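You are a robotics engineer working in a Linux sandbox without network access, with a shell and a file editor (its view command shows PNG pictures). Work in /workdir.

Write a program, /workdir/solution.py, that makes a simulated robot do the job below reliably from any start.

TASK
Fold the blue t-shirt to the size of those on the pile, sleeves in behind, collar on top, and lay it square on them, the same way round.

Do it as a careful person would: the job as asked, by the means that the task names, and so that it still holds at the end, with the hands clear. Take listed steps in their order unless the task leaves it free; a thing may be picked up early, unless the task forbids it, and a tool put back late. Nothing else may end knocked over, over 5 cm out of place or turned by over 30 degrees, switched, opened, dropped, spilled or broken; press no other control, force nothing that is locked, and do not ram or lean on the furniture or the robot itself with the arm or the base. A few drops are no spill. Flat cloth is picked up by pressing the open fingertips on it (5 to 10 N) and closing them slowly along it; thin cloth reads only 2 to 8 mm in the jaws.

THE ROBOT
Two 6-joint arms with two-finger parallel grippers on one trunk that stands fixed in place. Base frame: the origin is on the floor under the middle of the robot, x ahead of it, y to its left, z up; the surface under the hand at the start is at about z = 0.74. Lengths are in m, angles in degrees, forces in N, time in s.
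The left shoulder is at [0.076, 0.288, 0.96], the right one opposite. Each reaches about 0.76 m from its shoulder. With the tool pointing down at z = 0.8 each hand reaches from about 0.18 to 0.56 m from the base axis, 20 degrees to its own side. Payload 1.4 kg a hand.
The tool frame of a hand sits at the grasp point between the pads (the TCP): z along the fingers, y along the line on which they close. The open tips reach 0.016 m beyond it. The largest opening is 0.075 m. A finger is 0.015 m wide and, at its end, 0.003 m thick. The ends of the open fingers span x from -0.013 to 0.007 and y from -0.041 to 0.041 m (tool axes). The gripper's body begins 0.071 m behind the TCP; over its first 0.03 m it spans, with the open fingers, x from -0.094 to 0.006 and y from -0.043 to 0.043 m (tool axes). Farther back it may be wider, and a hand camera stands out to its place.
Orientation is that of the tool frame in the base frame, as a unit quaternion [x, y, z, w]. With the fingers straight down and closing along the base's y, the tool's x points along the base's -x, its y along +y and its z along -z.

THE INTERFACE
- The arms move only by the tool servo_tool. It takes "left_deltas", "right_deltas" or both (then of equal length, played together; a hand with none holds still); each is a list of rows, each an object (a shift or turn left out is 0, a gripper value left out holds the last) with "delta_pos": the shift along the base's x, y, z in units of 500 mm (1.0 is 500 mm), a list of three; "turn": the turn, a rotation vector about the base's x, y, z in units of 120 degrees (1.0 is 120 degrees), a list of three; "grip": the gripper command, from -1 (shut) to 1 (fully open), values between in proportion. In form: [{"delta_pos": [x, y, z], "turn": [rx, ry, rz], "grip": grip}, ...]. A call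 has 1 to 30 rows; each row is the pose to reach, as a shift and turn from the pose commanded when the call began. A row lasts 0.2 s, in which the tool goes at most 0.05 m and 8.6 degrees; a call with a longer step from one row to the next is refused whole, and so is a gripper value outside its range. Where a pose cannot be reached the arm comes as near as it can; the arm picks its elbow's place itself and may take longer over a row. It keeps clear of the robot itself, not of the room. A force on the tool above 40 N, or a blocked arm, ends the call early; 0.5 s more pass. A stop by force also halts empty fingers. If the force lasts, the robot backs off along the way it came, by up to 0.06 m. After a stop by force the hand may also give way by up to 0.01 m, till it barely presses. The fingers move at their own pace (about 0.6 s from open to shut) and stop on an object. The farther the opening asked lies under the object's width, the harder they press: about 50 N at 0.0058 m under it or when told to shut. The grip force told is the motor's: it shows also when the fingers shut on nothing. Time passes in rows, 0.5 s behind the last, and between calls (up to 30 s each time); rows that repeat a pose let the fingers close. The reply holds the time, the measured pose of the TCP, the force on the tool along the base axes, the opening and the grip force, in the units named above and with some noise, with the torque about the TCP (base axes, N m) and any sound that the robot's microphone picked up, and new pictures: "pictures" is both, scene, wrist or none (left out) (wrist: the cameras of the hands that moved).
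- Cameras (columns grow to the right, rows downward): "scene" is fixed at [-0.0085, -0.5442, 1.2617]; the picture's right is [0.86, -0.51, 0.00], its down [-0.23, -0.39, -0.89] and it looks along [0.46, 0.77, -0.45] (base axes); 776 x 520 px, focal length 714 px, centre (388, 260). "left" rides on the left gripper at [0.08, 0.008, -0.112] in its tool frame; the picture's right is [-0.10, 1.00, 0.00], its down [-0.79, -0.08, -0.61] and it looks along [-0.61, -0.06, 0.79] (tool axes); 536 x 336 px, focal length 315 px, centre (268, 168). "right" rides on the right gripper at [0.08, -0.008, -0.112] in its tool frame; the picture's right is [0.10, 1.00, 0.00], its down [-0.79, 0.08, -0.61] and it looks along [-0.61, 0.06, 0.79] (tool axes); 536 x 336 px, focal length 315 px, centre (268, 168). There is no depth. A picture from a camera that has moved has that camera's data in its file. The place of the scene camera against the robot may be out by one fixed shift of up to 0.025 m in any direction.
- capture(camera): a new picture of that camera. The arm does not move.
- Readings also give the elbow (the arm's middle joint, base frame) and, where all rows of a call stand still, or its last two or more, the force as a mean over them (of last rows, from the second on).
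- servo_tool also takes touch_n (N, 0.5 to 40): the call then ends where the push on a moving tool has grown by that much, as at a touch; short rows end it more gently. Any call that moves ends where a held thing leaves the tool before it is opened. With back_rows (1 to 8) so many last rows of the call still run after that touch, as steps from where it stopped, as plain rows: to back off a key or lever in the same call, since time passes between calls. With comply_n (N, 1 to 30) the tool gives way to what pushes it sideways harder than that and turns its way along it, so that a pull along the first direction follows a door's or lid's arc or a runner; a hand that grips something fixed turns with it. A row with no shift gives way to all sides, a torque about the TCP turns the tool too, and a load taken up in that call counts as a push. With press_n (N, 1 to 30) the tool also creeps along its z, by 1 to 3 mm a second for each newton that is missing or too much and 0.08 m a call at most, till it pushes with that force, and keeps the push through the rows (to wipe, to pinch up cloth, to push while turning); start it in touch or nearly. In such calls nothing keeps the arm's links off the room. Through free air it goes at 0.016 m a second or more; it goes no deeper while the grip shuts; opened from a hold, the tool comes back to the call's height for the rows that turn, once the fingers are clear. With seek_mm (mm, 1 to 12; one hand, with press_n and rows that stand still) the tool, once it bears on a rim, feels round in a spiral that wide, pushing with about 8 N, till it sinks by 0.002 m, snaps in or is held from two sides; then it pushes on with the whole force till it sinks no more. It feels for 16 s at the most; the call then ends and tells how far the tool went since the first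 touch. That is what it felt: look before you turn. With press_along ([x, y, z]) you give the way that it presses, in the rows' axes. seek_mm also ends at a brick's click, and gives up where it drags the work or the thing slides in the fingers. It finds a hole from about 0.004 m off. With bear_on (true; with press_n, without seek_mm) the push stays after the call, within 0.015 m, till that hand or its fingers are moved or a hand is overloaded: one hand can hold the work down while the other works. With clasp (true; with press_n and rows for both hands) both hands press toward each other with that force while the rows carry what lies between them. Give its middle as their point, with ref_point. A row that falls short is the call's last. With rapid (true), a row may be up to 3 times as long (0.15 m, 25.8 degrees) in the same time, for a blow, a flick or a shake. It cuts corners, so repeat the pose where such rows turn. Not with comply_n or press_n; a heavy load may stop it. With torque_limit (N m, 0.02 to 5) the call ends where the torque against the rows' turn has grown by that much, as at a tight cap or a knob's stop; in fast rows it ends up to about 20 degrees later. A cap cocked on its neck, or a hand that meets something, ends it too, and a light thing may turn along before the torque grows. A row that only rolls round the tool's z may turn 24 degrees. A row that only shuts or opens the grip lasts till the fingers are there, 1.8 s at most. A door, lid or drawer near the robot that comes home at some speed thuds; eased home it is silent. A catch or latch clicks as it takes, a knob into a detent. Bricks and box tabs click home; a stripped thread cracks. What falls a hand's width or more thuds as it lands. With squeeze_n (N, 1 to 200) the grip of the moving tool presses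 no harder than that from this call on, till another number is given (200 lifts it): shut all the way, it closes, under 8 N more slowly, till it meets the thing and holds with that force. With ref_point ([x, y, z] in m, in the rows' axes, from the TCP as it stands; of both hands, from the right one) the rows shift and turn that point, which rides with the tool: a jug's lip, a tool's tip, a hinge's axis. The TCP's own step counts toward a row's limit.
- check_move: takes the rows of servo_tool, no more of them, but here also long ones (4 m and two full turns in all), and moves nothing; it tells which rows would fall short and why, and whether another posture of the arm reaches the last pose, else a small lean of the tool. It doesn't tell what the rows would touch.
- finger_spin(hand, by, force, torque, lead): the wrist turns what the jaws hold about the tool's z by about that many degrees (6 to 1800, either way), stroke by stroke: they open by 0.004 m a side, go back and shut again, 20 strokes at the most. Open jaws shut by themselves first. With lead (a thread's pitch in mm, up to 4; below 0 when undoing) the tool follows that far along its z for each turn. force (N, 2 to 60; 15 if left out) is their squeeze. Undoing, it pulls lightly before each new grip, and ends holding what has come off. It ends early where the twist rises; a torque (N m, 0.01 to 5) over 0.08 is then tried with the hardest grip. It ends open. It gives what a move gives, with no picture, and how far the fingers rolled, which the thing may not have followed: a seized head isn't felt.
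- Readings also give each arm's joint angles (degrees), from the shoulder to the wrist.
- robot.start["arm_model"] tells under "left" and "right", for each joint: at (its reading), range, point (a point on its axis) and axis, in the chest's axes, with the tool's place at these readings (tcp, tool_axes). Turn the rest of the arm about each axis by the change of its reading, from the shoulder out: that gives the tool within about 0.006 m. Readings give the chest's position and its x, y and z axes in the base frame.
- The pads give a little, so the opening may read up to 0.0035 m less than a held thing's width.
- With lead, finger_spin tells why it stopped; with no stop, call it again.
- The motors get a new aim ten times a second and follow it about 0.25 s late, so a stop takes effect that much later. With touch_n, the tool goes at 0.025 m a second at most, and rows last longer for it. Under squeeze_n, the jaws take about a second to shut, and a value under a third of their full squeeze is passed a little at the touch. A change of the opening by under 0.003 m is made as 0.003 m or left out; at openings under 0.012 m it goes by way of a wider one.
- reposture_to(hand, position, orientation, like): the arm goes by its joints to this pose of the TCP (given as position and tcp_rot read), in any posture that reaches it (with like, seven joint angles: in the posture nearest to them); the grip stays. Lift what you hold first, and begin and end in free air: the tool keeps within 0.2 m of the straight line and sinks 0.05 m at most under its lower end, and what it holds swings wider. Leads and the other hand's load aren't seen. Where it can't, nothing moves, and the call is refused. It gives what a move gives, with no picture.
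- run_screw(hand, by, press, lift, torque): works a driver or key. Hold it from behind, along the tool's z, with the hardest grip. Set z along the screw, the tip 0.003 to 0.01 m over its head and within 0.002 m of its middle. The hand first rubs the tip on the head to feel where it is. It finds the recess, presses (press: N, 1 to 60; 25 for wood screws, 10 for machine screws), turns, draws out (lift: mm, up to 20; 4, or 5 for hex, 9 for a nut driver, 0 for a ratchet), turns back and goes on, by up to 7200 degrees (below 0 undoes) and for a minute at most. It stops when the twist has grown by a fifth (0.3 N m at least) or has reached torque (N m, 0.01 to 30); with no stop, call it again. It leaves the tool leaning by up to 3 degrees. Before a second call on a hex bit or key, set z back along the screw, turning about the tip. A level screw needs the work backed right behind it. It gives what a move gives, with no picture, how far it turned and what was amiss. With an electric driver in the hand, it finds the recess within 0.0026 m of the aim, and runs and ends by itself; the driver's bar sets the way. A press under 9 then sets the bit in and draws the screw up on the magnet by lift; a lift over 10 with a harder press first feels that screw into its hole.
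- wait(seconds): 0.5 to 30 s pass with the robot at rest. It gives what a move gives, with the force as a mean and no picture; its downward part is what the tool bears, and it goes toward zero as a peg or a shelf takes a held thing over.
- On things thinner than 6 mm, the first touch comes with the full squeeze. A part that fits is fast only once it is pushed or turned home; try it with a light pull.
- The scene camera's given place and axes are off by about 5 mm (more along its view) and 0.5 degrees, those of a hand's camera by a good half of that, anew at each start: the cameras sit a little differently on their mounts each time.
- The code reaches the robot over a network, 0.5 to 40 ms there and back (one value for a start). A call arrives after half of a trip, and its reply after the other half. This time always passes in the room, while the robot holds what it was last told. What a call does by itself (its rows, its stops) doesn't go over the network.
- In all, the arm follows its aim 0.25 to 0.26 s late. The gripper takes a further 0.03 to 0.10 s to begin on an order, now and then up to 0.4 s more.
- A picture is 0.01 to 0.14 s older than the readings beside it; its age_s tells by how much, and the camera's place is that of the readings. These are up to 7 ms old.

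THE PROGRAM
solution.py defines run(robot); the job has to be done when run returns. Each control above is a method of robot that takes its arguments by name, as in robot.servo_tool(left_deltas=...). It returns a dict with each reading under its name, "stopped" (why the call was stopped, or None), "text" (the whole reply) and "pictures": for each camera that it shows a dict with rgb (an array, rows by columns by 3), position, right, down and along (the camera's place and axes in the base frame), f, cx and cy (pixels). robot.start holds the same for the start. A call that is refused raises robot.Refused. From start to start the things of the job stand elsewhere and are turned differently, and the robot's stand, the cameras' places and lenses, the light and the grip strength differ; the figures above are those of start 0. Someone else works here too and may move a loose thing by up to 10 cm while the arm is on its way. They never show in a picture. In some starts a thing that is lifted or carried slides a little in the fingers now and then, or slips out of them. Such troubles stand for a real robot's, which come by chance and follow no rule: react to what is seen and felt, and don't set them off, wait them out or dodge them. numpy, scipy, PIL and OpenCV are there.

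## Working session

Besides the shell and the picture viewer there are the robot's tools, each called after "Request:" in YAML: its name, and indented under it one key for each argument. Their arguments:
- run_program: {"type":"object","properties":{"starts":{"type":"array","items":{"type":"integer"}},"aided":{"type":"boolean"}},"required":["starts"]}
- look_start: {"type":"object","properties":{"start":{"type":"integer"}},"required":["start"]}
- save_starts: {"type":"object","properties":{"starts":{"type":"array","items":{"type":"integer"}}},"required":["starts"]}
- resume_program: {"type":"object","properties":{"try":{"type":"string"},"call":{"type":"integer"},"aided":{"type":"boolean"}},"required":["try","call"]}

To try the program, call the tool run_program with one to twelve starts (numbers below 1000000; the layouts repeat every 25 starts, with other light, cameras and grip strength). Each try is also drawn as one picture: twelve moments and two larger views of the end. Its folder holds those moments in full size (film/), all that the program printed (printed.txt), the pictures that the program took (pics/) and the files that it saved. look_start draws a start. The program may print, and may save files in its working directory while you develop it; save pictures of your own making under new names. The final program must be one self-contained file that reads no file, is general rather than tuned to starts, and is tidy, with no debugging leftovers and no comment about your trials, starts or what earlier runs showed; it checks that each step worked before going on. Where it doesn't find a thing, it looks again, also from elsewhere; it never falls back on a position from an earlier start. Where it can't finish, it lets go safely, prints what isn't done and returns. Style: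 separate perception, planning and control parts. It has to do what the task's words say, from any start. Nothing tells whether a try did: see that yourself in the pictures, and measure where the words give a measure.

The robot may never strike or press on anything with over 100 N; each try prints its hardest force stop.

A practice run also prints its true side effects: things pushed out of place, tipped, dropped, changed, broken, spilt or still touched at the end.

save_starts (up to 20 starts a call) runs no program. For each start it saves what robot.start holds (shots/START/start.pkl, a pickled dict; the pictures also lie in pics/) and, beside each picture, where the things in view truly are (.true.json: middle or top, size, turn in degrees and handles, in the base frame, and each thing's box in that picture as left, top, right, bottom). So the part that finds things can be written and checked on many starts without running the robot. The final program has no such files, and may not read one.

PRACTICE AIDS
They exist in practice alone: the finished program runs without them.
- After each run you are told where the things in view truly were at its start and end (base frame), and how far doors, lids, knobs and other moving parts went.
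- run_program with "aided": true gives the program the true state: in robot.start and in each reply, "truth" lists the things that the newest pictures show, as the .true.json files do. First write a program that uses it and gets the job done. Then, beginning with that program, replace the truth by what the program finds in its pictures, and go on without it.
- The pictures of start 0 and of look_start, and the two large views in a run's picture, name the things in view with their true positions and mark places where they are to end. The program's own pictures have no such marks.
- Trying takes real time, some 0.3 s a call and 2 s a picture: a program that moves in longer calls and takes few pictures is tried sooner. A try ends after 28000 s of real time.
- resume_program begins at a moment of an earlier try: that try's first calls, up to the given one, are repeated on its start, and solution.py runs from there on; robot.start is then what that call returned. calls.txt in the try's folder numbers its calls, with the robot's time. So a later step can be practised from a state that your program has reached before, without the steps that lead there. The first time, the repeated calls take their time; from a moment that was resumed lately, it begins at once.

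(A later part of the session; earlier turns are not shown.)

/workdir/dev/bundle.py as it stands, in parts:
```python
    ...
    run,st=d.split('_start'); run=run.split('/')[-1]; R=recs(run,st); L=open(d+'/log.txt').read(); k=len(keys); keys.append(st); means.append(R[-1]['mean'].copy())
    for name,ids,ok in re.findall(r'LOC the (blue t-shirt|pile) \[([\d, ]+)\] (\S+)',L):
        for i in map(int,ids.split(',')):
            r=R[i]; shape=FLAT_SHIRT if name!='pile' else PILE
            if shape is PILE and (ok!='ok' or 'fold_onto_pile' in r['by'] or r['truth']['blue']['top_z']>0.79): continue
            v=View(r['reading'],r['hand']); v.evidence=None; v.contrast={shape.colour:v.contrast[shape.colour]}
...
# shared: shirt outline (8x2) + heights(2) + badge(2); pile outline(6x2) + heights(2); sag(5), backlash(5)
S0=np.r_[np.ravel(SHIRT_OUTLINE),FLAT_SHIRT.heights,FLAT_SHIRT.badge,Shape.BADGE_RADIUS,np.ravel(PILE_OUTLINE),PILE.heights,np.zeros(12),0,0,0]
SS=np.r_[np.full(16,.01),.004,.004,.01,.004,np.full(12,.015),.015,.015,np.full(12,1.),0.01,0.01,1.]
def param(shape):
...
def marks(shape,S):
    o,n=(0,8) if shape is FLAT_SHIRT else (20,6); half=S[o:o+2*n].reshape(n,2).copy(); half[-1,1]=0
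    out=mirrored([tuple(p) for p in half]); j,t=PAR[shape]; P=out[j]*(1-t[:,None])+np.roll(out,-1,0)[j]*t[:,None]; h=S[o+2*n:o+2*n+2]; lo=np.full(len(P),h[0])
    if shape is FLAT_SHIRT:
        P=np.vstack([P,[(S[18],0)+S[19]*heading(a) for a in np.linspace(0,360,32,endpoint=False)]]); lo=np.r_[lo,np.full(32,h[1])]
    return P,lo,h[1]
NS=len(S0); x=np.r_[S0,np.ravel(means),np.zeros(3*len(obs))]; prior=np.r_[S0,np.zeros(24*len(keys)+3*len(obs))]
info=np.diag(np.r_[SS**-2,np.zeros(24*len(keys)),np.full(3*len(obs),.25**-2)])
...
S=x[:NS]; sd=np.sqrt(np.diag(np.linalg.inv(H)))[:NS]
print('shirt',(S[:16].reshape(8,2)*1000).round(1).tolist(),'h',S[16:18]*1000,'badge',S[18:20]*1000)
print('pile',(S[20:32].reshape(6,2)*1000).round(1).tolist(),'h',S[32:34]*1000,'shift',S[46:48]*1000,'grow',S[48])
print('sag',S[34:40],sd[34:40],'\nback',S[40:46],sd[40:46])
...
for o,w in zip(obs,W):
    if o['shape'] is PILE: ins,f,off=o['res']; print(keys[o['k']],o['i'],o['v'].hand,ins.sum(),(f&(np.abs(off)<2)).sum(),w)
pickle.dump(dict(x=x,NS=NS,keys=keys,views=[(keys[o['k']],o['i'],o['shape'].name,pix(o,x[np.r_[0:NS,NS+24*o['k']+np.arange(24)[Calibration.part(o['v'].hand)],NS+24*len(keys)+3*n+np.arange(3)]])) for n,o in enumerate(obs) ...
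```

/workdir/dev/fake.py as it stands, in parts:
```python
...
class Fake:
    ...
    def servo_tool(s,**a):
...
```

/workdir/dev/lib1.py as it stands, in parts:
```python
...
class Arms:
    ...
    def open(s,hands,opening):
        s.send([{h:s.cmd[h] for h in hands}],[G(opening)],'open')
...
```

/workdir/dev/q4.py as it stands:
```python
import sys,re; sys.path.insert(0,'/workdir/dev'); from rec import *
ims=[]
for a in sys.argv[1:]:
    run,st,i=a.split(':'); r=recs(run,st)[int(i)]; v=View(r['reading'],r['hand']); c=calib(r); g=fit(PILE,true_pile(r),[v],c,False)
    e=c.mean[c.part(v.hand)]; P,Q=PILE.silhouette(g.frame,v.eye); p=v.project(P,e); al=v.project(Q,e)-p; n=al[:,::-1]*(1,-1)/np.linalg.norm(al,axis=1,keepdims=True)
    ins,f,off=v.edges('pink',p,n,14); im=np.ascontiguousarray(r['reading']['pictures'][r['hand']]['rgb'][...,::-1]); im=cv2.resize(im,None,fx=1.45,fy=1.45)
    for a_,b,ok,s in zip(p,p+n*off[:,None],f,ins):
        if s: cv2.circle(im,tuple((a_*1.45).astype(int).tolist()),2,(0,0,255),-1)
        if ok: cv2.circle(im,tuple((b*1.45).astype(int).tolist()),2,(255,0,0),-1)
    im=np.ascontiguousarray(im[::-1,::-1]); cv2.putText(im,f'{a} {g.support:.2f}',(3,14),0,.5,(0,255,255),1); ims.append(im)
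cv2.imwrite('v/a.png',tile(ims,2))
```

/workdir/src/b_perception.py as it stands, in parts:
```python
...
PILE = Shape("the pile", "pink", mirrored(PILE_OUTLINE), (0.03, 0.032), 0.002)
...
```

View /workdir/v/a.png

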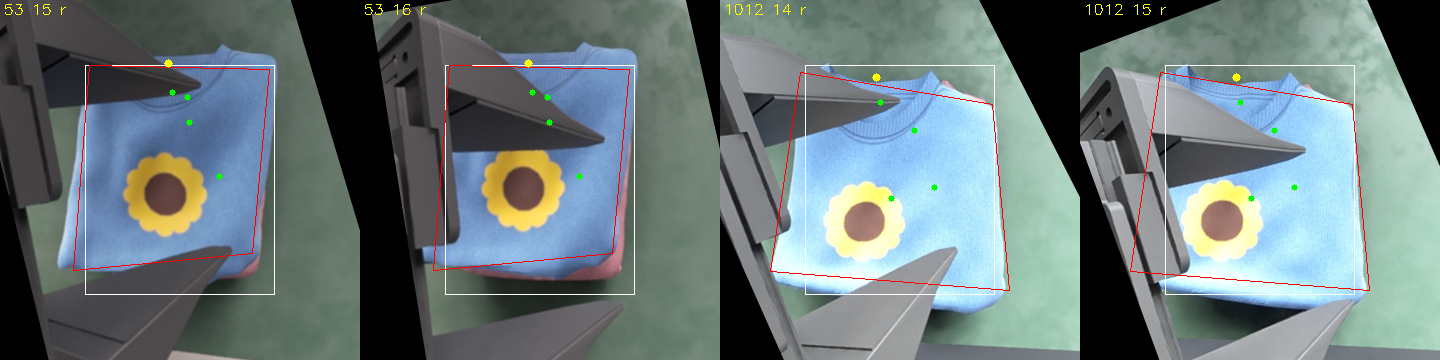

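```bash
cd /workdir && sed -n '/^#2[5-9] /,/^#41 /p' runs/029_start1012/log.txt | grep -v "^#3[0-3]" | cut -c1-260; grep "cal \[" runs/029_start1012/log.txt | tail -2;  grep "cal \[" runs/029_start53/log.txt | tail -2; echo; grep -h "pinch.grip" runs/027*/log.txt | awk 'NR%2==1' | grep -o "gap [0-9.]* [0-9]*N" | tr '\n' ';'; sed -n 45,52p runs/029_start1012/calls.txt
```

```text
#25 t=71 measure_pile.rest.fly | r [ 270. -319. 239.] e[-0. 1. -1.] Fz -2.3 gap 0.0749 0N
#26 t=75 fold_onto_pile.measure_pile.fly | l [ 358. -159. 143.] e[1. 0. 3.] Fz -1.8 gap 0.0749 0N
LOC the pile [10, 11] ok (0.320 -0.183 3.0) sup 0.74 spread 1.7 err [ 1.  -2.3] -0.0
   cal [ 1.4  2.1 -1.5  3.1  0.9 -0.4] [0.2 1.1 0.2] [ 0.4 -0.3 -0.3  1.4 -1.5 -1.2] [ 1.5 -0.1 -1.1]
#27 t=78 fold_onto_pile.meet_halved_shirt.fly | l [441. 111. 158.] e[-1. -1. -2.] Fz 0.8 gap 0.0749 0N
#28 t=82 fold_onto_pile.meet_halved_shirt.fly | l [443. 111. 74.] e[ 1. -1. 4.] Fz 1.6 gap 0.0749 0N | r [336. 1. 73.] e[-0. 1. 3.] Fz -0.3 gap 0.0749 0N
LOC the half-folded t-shirt [12] ok (0.407 -0.054 48.0) sup 0.96 spread 5.7 neck [215.6  -6.5]
COL [13] [2. 7.] -6.0 neck [ 33.8 -10. ]
#29 t=83 fold.take.pinch | l [454. 139. 27.] e[ 1. -3. 4.] Fz -0.9 gap 0.0650 0N | r [352. 20. 28.] e[-2. -1. 2.] Fz 1.9 gap 0.0650 0N
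#34 t=98 take.pinch.grip | l [448. 140. -2.] e[0. 0. 0.] Fz 1.1 gap 0.0074 6N
  >> left hand out of reach, approached as far as the arm can: row 1 (row 1: the arm can't take that pose from this posture; short by 0.0 m and 4.0 degrees)
#35 t=103 take.pinch.grip | l [448. 140. -2.] e[0. 0. 0.] Fz 1.2 gap 0.0074 6N
#36 t=104 take.pinch.grip | r [357. 25. 10.] e[21. 22. 29.] Fz 8.9 gap 0.0080 9N
#37 t=110 take.pinch.grip | r [357. 25. 10.] e[21. 22. 29.] Fz 9.1 gap 0.0077 9N
#38 t=116 fold_onto_pile.fold.carry | l [ 390. -144. 351.] e[-18. 10. -21.] Fz -0.8 gap 0.0051 59N | r [ 254. -160. 401.] e[ 5. 1. -1.] Fz 1.2 gap 0.0077 8N
#39 t=122 fold_onto_pile.fold.carry | l [ 382. -127. 52.] e[-14. -3. -16.] Fz 1.7 gap 0.0051 60N | r [ 236. -132. 69.] e[ 1. -0. 1.] Fz 1.4 gap 0.0077 8N
#40 t=123 fold_onto_pile.release.grip | l [ 382. -120. 48.] e[-14. 4. -20.] Fz 0.3 gap 0.0202 0N | r [ 236. -131. 69.] e[0. 0. 1.] Fz 0.3 gap 0.0195 0N
#41 t=125 fold_shirt.fold_onto_pile.release | l [376. -56. 28.] e[-16. 7. -26.] Fz -1.8 gap 0.0202 0N | r [233. -77. 54.] e[ 0. -5. -0.] Fz 0.9 gap 0.0195 0N
   cal [ 0.9  1.6 -1.   2.7  0.9 -1.5] [1.2 0.5 0.6] [ 0.1 -0.6  0.3  1.2 -1.2 -1.9] [ 1.   0.2 -1. ]
   cal [ 1.4  2.1 -1.5  3.1  0.9 -0.4] [0.2 1.1 0.2] [ 0.4 -0.3 -0.3  1.4 -1.5 -1.2] [ 1.5 -0.1 -1.1]
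   cal [ 0.9 -3.4  4.  -6.3 -2.6  2.9] [ 0.  -0.3 -0.7] [-1.4  0.6 -1.   1.7  0.2  5.4] [ 0.2 -0.7 -0. ]
   cal [ 0.4 -2.7  3.5 -5.8 -3.   2.5] [ 2.5  0.8 -1.9] [-1.5  1.6 -2.8  2.6  0.1  5.1] [-0.3  0.3 -0.8]

gap 0.0038 60N;gap 0.0035 44N;gap 0.0077 15N;gap 0.0074 15N;gap 0.0036 59N;gap 0.0036 56N;gap 0.0083 7N;gap 0.0036 59N;gap 0.0036 51N;gap 0.0036 59N;gap 0.0084 22N;gap 0.0072 18N;gap 0.0038 54N;gap 0.0036 55N;gap 0.0078 8N;gap 0.0068 14N;gap 0.0036 46N;gap 0.0037 44N;gap 0.0071 8N;gap 0.0088 7N;gap 0.0032 39N;gap 0.0030 39N;gap 0.0032 50N;gap 0.0083 10N;gap 0.0037 37N;45 87.2 s servo_tool
46 91.0 s servo_tool
47 96.6 s servo_tool
48 97.7 s servo_tool
49 103.2 s servo_tool
50 104.0 s servo_tool
51 109.5 s servo_tool
52 115.7 s servo_tool
```

```bash
cd /workdir && for s in 4 13 53 15 1012 1034; do echo $s $(grep "take.pinch" runs/027_start$s/log.txt | grep "gap 0.0[56]" | grep -v "Fz -\?[0-2]\.. gap" | sed 's/.*pinch//; s/gap[^|]*//g' | tr '\n' ' '); done;  grep "take.pinch" runs/029_start1012/log.txt | head -3 | cut -c1-170
cat > src/x_test.py <<'EOF'
def run(robot):
    def show(tag, L):
        print(tag, 't=%.1f' % L['time_s'], L['stopped'], np.round(L['left_position'], 3), np.round(L['right_position'], 3), [l for l in L['text'].split('\n') if 'reach' in l or 'stopped' in l])
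    row = lambda x, y=0, z=0: {'delta_pos': [x / .5, y / .5, z / .5]}
    show('start', dict(robot.start, stopped=None, text=''))
    out = [row(.04 * k) for k in range(1, 11)]
    show('out and back', robot.servo_tool(left_deltas=out + out[::-1][1:6], right_deltas=[row(0, 0, .004 * k) for k in range(15)]))
    show('still', robot.servo_tool(left_deltas=[row(0)] * 2, right_deltas=[row(0)] * 2))
    show('out', robot.servo_tool(left_deltas=out))
    show('back .08', robot.servo_tool(left_deltas=[row(-.04), row(-.08), row(-.08)]))
    show('back .2', robot.servo_tool(left_deltas=[row(-.04 * k) for k in (1, 2, 3, 4, 5, 5)]))
    side = [row(0, -.03 * k) for k in range(1, 11)]
    show('meet and back', robot.servo_tool(left_deltas=side + side[::-1][1:6], right_deltas=[row(0, 0, -.004 * k) for k in range(15)]))
    show('still', robot.servo_tool(left_deltas=[row(0)] * 2, right_deltas=[row(0)] * 2))
    show('meet', robot.servo_tool(left_deltas=side))
    show('back .1', robot.servo_tool(left_deltas=[row(0, .04), row(0, .08), row(0, .1), row(0, .1)]))
EOF
cat src/[a-e]_*.py src/x_test.py > solution.py; rm src/x_test.py
```

```text
4 | l [417. 167. 1.] e[14. -5. 17.] Fz 8.0 | r [ 416. -119. 4.] e[15. 6. 20.] Fz 9.3 | l [449. 132. 5.] e[ 37. -28. 18.] Fz 12.6 | r [315. 56. 14.] e[ 6. 41. 31.] Fz 8.2
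13 | l [473. 214. 1.] e[15. -4. 20.] Fz 7.7 | r [520. -70. 6.] e[18. 6. 33.] Fz 9.1 | l [458. 243. 1.] e[14. -4. 16.] Fz 6.2 | r [329. 160. 11.] e[14. 25. 39.] Fz 10.3
53 | l [455. 228. 7.] e[15. -2. 23.] Fz 10.4 | r [566. -39. 4.] e[21. 10. 39.] Fz 8.0 | l [448. 231. 8.] e[13. -1. 21.] Fz 9.9 | r [346. 116. 9.] e[15. 24. 35.] Fz 11.5 | l [448. 229. 8.] e[16. -3. 23.] Fz 11.5
15 | l [404. 8. -2.] e[12. -8. 20.] Fz 6.6 | r [ 458. -276. 3.] e[17. 0. 19.] Fz 8.3 | l [432. 134. -1.] e[ 9. -8. 14.] Fz 5.4 | r [337. 25. 11.] e[20. 23. 29.] Fz 11.1 | l [432. 134. -2.] e[13. -9. 17.] Fz 6.9 | r [337. 25. 11.] e[20. 23. 29.] Fz 11.1
1012 | l [386. 94. -2.] e[11. -6. 14.] Fz 6.9 | r [ 413. -194. 5.] e[15. 3. 19.] Fz 9.1 | l [446. 136. -2.] e[13. -6. 15.] Fz 4.8 | r [340. 27. 11.] e[18. 21. 30.] Fz 12.9 | l [446. 137. -3.] e[17. -7. 20.] Fz 6.5 | r [340. 27. 11.] e[18. 21. 30.] Fz 12.6
1034 | l [436. 257. -1.] e[15. -2. 14.] Fz 6.9 | r [455. -29. 10.] e[15. 9. 34.] Fz 11.1 | l [435. 189. 1.] e[13. -7. 14.] Fz 7.5 | r [333. 71. 10.] e[14. 17. 32.] Fz 12.7
#6 t=19 fold.take.pinch | l [386. 92. 24.] e[1. 1. 3.] Fz 0.8 gap 0.0602 0N | r [ 412. -195. 24.] e[ 2. -1. 3.] Fz 0.2 gap 0.0602 0N
#7 t=21 fold.take.pinch | l [384. 92. -2.] e[11. -7. 14.] Fz 5.8 gap 0.0602 0N | r [ 412. -194. 4.] e[16. 4. 18.] Fz 9.8 gap 0.0602 0N
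#8 t=25 fold.take.pinch | l [385. 93. -2.] e[12. -7. 14.] Fz 5.8 gap 0.0083 0N | r [ 411. -195. 4.] e[15. 3. 18.] Fz 9.5 gap 0.0077 3N
```

Request:
run_program:
  starts: [53]
  aided: true

```text
start 53: the program ran to its end; ended at 13 s after 9 calls; force stops 0; side effects: none; picture: runs/030_start53/film.png
truly, at the start (base frame, m): blue t-shirt middle [0.513, 0.104, 0.742], its own corners (two of the hem, then the upper outer ends) [[0.233, 0.159, 0.742], [0.371, -0.144, 0.742], [0.722, -0.078, 0.743], [0.512, 0.381, 0.743]], the middle of its top edge [0.697, 0.188, 0.742], 100% lying open; folded pink t-shirt middle [0.377, -0.335, 0.771], turned -89.0 degrees; folded cream t-shirt middle [0.387, -0.331, 0.75], turned -91.0 degrees; red oak leaf middle [0.332, 0.52, 0.753], turned -90.0 degrees; leaf rest middle [0.375, 0.52, 0.746], turned -90.0 degrees; green salal leaf middle [0.247, 0.52, 0.753], turned -90.0 degrees; yellow beech leaf middle [0.417, 0.52, 0.753], turned -90.0 degrees; press lid middle [0.502, 0.52, 0.758], turned -90.0 degrees
truly, at the end (base frame, m): blue t-shirt middle [0.513, 0.104, 0.742], its own corners (two of the hem, then the upper outer ends) [[0.233, 0.159, 0.742], [0.371, -0.144, 0.742], [0.722, -0.078, 0.743], [0.512, 0.381, 0.743]], the middle of its top edge [0.697, 0.188, 0.742], 100% lying open; folded pink t-shirt middle [0.377, -0.335, 0.771], turned -89.0 degrees; folded cream t-shirt middle [0.387, -0.331, 0.75], turned -91.0 degrees
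start t=0.0 None [0.324 0.222 0.952] [ 0.321 -0.089  0.952] []
out and back t=1.3 None [0.46  0.222 0.952] [ 0.321 -0.09   0.962] ['left hand out of reach, approached as far as the arm can: row 4 (row 4: joint 4 at its end (1 is at the shoulder); short by 0.02 m and 0.0 degrees)']
still t=2.3 None [0.464 0.222 0.954] [ 0.32  -0.09   0.963] []
out t=3.0 None [0.464 0.222 0.953] [ 0.32  -0.09   0.963] ['left hand out of reach, approached as far as the arm can: row 1 (row 1: joint 4 at its end (1 is at the shoulder); short by 0.037 m and 0.0 degrees)']
back .08 t=4.1 None [0.386 0.223 0.942] [ 0.32  -0.09   0.963] []
back .2 t=5.8 None [0.19  0.222 0.951] [ 0.32  -0.09   0.963] []
meet and back t=9.4 None [0.187 0.07  0.95 ] [ 0.322 -0.09   0.911] []
still t=10.3 None [0.187 0.07  0.95 ] [ 0.322 -0.09   0.911] []
meet t=11.6 None [ 0.185 -0.022  0.955] [ 0.324 -0.098  0.91 ] ['left hand out of reach, approached as far as the arm can: row 4 (row 4: the arm would meet the other arm; short by 0.006 m and 0.0 degrees)']
back .1 t=13.0 None [0.188 0.057 0.949] [ 0.322 -0.093  0.91 ] []
```

```bash
cd /workdir && python dev/q4.py 029:53:11 029:53:12 029:1012:10 029:1012:11
```

```text
(no output)
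```

View /workdir/v/a.png

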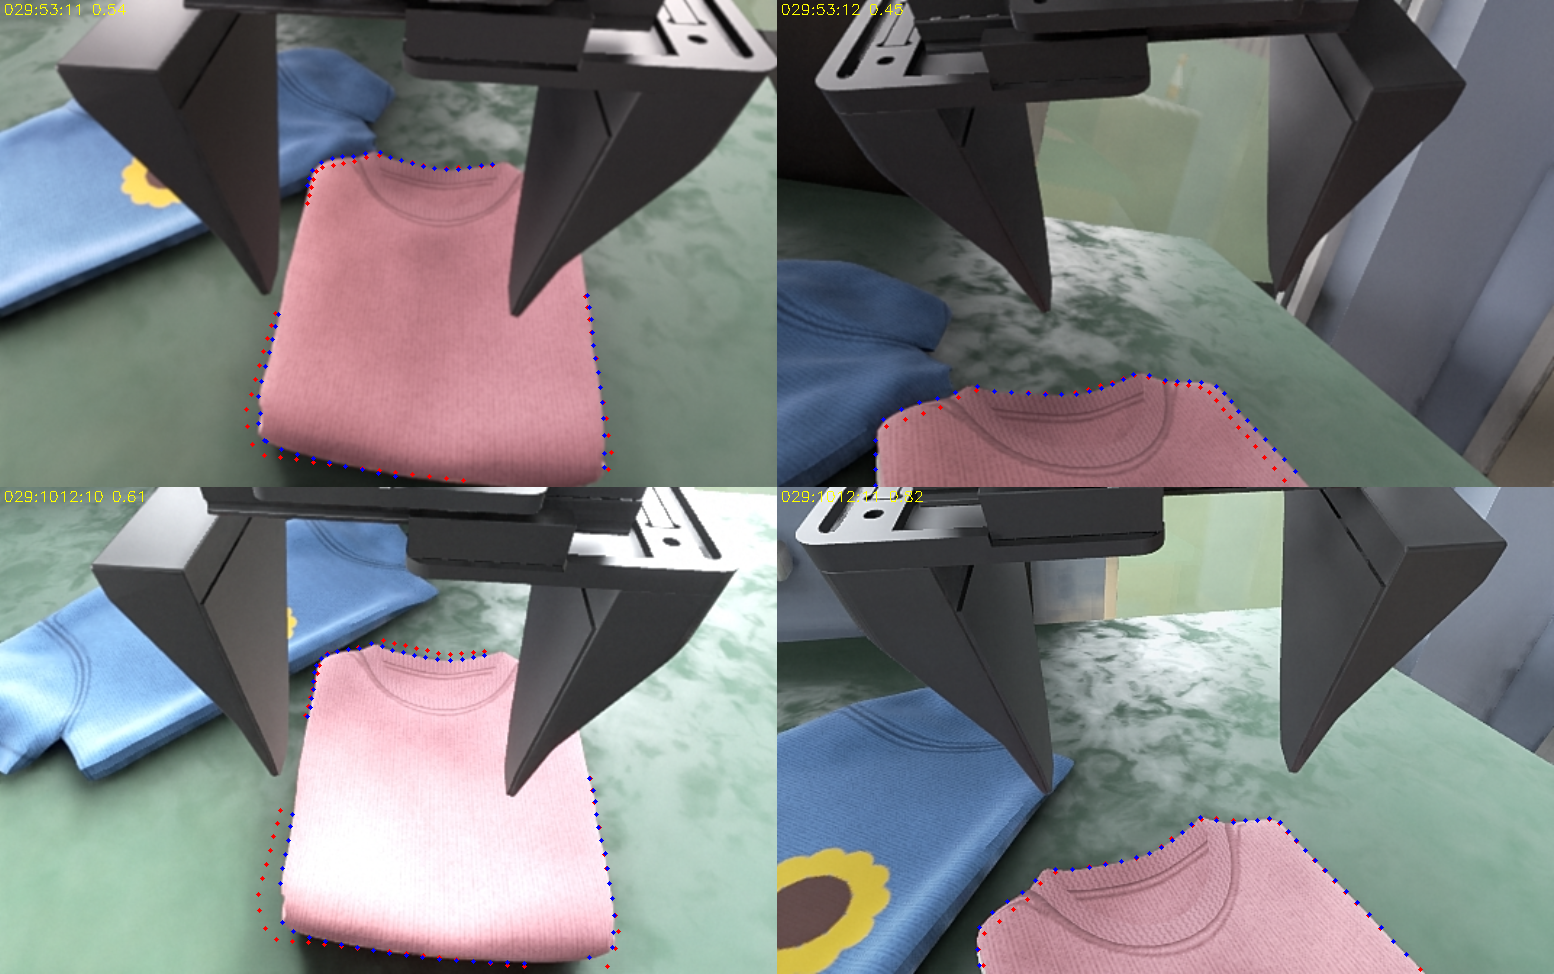

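```bash
cd /workdir && python - <<'EOF'
s=open('dev/bundle.py').read()
s=s.replace("np.zeros(12),0,0,0]","np.zeros(12),0,0,0,np.zeros(6)]").replace("0.01,0.01,1.]","0.01,0.01,1.,np.full(6,.012)]")
s=s.replace("    return P,lo,h[1]\n","""    if shape is PILE:
        z=np.r_[S[49:55],S[49:54][::-1]]; z=z[j]*(1-t)+np.roll(z,-1)[j]*t; return P,lo+z,h[1]+z
    return P,lo,h[1]
""")
s=s.replace("'grow',S[48])","'grow',S[48],'dz',S[49:55]*1000,sd[49:55]*1000)")
s=s.replace("if shape is PILE and (ok!='ok' or 'fold_onto_pile' in r['by'] or","if shape is PILE and (ok!='ok' or (run=='027' and 'fold_onto_pile' in r['by']) or")
s=s.replace("            r=R[i]; shape=","            if i<0: continue\n            r=R[i]; shape=").replace(r"\[([\d, ]+)\]",r"\[([-\d, ]+)\]")
s=s.replace("if o['shape'] is PILE: ins,f,off","if o['shape'] is PILE and o['k']>=len(keys)-2: ins,f,off")
open('dev/bundle.py','w').write(s)
EOF
FIX="0 40 41 42 43 44 45" python dev/bundle.py runs/027_start* runs/029_start* | tail -n +8; FIX="0 34 35 36 37 38 39 40 41 42 43 44 45" python dev/bundle.py runs/027_start* runs/029_start* | sed -n '8,10p;13,21p'
```

```text
4 0.46473862771151175
shirt [[-0.0, 166.8], [262.8, 167.3], [246.2, 211.1], [344.1, 268.2], [403.0, 153.8], [437.1, 68.9], [445.6, 59.3], [431.7, 0.0]] h [4.74 4.61] badge [291.18  38.36]
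pile [[-106.4, 64.9], [-96.8, 87.6], [92.5, 91.7], [102.4, 64.6], [115.4, 50.8], [103.9, 0.0]] h [18.29 31.94] shift [-7.68 -1.79] grow 0.27368069811110934 dz [ 1.42  0.68  1.89  2.3  -5.98 -7.84] [4.58 4.68 4.58 4.7  4.64 4.62]
sag [ 0.    0.03  0.1  -0.1   0.54 -1.63] [1.   0.02 0.06 0.17 0.2  0.92] 
back [ 0. -0. -0. -0. -0. -0.] [0. 0. 0. 0. 0. 0.]
1012 [ 1.67  2.21 -2.91  3.66  0.42 -0.28] [ 0.21  0.49 -0.1 ] [-1.72  2.53  3.03] | [ 0.2   0.37 -1.73  1.86 -0.54 -1.59] [0.03 0.47 0.04] [ 3.52 -1.19 -1.87]
1034 [ 1.8   2.11 -4.29  5.62 -1.69  3.29] [-0.2   0.57 -0.02] [-6.84  0.37  3.29] | [-0.09 -0.71 -0.62 -0.3   0.38 -3.72] [ 0.12 -0.27 -0.05] [ 1.27  0.53 -2.77]
13 [ 2.04  2.08 -3.35  3.59 -1.36  0.  ] [0.28 0.15 0.08] [-5.49 -1.88 -0.25] | [ 1.55 -2.6   2.56 -2.56 -3.48 -3.15] [ 0.42 -0.38 -0.05] [-3.14  0.76  1.52]
15 [ 0.88  1.47 -2.07  2.17  1.05 -1.77] [-0.02  0.35 -0.05] [-1.76  1.22  2.35] | [ 0.56 -0.25 -1.06  1.2  -0.   -5.52] [0.16 0.48 0.08] [ 5.21 -2.58 -0.18]
4 [ 1.67  1.28 -1.41  0.52 -1.79 -6.49] [-0.14 -0.16  0.13] [-1.56 -3.55 -1.81] | [ 0.48 -1.33  0.61 -0.76 -1.93 -0.42] [ 0.34 -0.12 -0.01] [-1.62  0.09  2.25]
53 [ 0.03 -3.25  5.95 -7.45 -1.89  0.2 ] [-0.87 -1.4  -0.03] [  5.39   0.72 -12.35] | [-1.07  0.32 -2.29  2.77  1.13  3.54] [-0.33  0.47  0.06] [-0.92 -0.69  6.06]
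1012 [ 1.3   2.29 -2.61  3.47  0.73 -0.49] [ 0.16  0.21 -0.14] [-0.71  3.59  1.26] | [ 0.29  0.91 -2.27  2.21 -0.87 -1.39] [0.2  0.23 0.01] [ 3.39 -0.68 -2.63]
53 [ 0.04 -3.48  3.52 -5.65 -3.08 -0.28] [-0.8   0.    0.05] [10.95 -0.59 -3.78] | [-0.85  0.17 -1.53  2.31  0.68  3.71] [-0.38  0.24  0.16] [-1.98 -2.77  3.75]
wobble rms [0.25 0.23 0.14]
1012 2 right 76 65 [ 0.31  0.19 -0.09]
1012 8 right 39 28 [ 0.27 -0.2  -0.05]
1012 9 right 73 52 [-0.32 -0.17 -0.17]
1012 10 right 73 58 [-0.   -0.06 -0.11]
1012 11 left 37 31 [ 0.   -0.05 -0.09]
53 3 right 54 53 [-0.14  0.02  0.03]
53 9 right 38 27 [ 0.19 -0.64 -0.06]
53 10 right 63 37 [-0.54  0.11 -0.11]
53 11 right 59 41 [-0.31  0.12 -0.03]
53 12 left 34 28 [-0.06  0.21  0.03]
4 0.473110527539058
shirt [[-0.0, 166.6], [263.0, 167.0], [246.4, 210.9], [343.8, 267.8], [402.7, 153.9], [436.8, 68.7], [445.3, 59.2], [431.2, 0.0]] h [5.75 5.88] badge [291.09  38.45]
pile [[-104.5, 65.0], [-94.7, 87.4], [94.5, 91.7], [104.0, 65.0], [116.9, 50.1], [105.4, 0.0]] h [19.   33.14] shift [-8.81 -2.39] grow 0.35476927016388565 dz [ 2.1   1.49  1.42  2.51 -6.03 -7.8 ] [4.56 4.67 4.58 4.7  4.64 4.62]
1012 [ 1.61  2.53 -2.8   3.88  0.36 -0.27] [ 0.19  0.44 -0.11] [-1.46  2.75  2.3 ] | [ 0.21  0.6  -1.55  2.01 -0.56 -1.61] [-0.02  0.4   0.03] [ 3.23 -1.15 -2.31]
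1034 [ 1.79  2.45 -4.36  5.99 -1.8   3.34] [-0.21  0.58 -0.  ] [-6.8  -0.03  3.13] | [-0.11 -0.3  -0.72  0.01  0.48 -3.76] [ 0.11 -0.27 -0.07] [ 1.27  0.83 -3.23]
13 [ 2.08  2.54 -3.51  4.   -1.45  0.12] [0.24 0.13 0.11] [-5.82 -2.5  -0.66] | [ 1.51 -2.09  2.34 -2.16 -3.48 -3.21] [ 0.41 -0.45 -0.07] [-3.52  1.04  1.16]
15 [ 0.85  1.85 -2.    2.42  0.93 -1.74] [-0.08  0.3  -0.07] [-1.52  1.58  1.57] | [ 0.57  0.02 -0.92  1.38  0.   -5.56] [0.14 0.41 0.08] [ 4.86 -2.47 -0.57]
4 [ 1.61  1.64 -1.35  0.72 -1.83 -6.49] [-0.13 -0.2   0.14] [-1.39 -3.63 -2.57] | [ 0.49 -1.03  0.73 -0.59 -1.97 -0.42] [ 0.29 -0.21 -0.01] [-1.8   0.17  1.66]
53 [-0.04 -2.93  5.9  -7.1  -1.93  0.18] [-0.89 -1.43 -0.04] [  5.76   0.71 -12.58] | [-1.11  0.87 -2.43  3.08  1.12  3.45] [-0.33  0.47  0.04] [-1.39 -0.31  5.31]
1012 [ 1.34  2.65 -2.66  3.81  0.67 -0.4 ] [ 0.17  0.16 -0.12] [-0.72  3.27  1.02] | [ 0.3   1.17 -2.1   2.42 -0.96 -1.42] [0.2  0.11 0.01] [ 2.88 -0.77 -3.17]
53 [ 0.07 -3.05  3.27 -5.12 -3.25 -0.18] [-0.83  0.    0.04] [11.15 -0.32 -3.83] | [-0.83  0.69 -1.61  2.62  0.54  3.66] [-0.38  0.16  0.15] [-2.31 -2.62  2.9 ]
wobble rms [0.27 0.22 0.14]
```

```bash
cd /workdir && ls runs/029_start53/film/ && python - <<'EOF'
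import cv2,glob,numpy as np
fs=sorted(glob.glob('/workdir/runs/029_start53/film/*'))
print([(f.split('/')[-1],cv2.imread(f).shape) for f in fs][-3:])
ims=[cv2.resize(cv2.imread(f),(520,348),interpolation=cv2.INTER_AREA) for f in fs[7:13]]
cv2.imwrite('/workdir/v/a.png',np.vstack([np.hstack(ims[:3]),np.hstack(ims[3:6])]) if len(ims)>5 else np.hstack(ims[:3]))
EOF
```

```text
00_0s.png
01_14s.png
02_28s.png
03_33s.png
04_48s.png
05_62s.png
06_75s.png
07_89s.png
08_104s.png
09_112s.png
10_127s.png
11_135s.png
[('09_112s.png', (400, 640, 3)), ('10_127s.png', (400, 640, 3)), ('11_135s.png', (400, 640, 3))]
```

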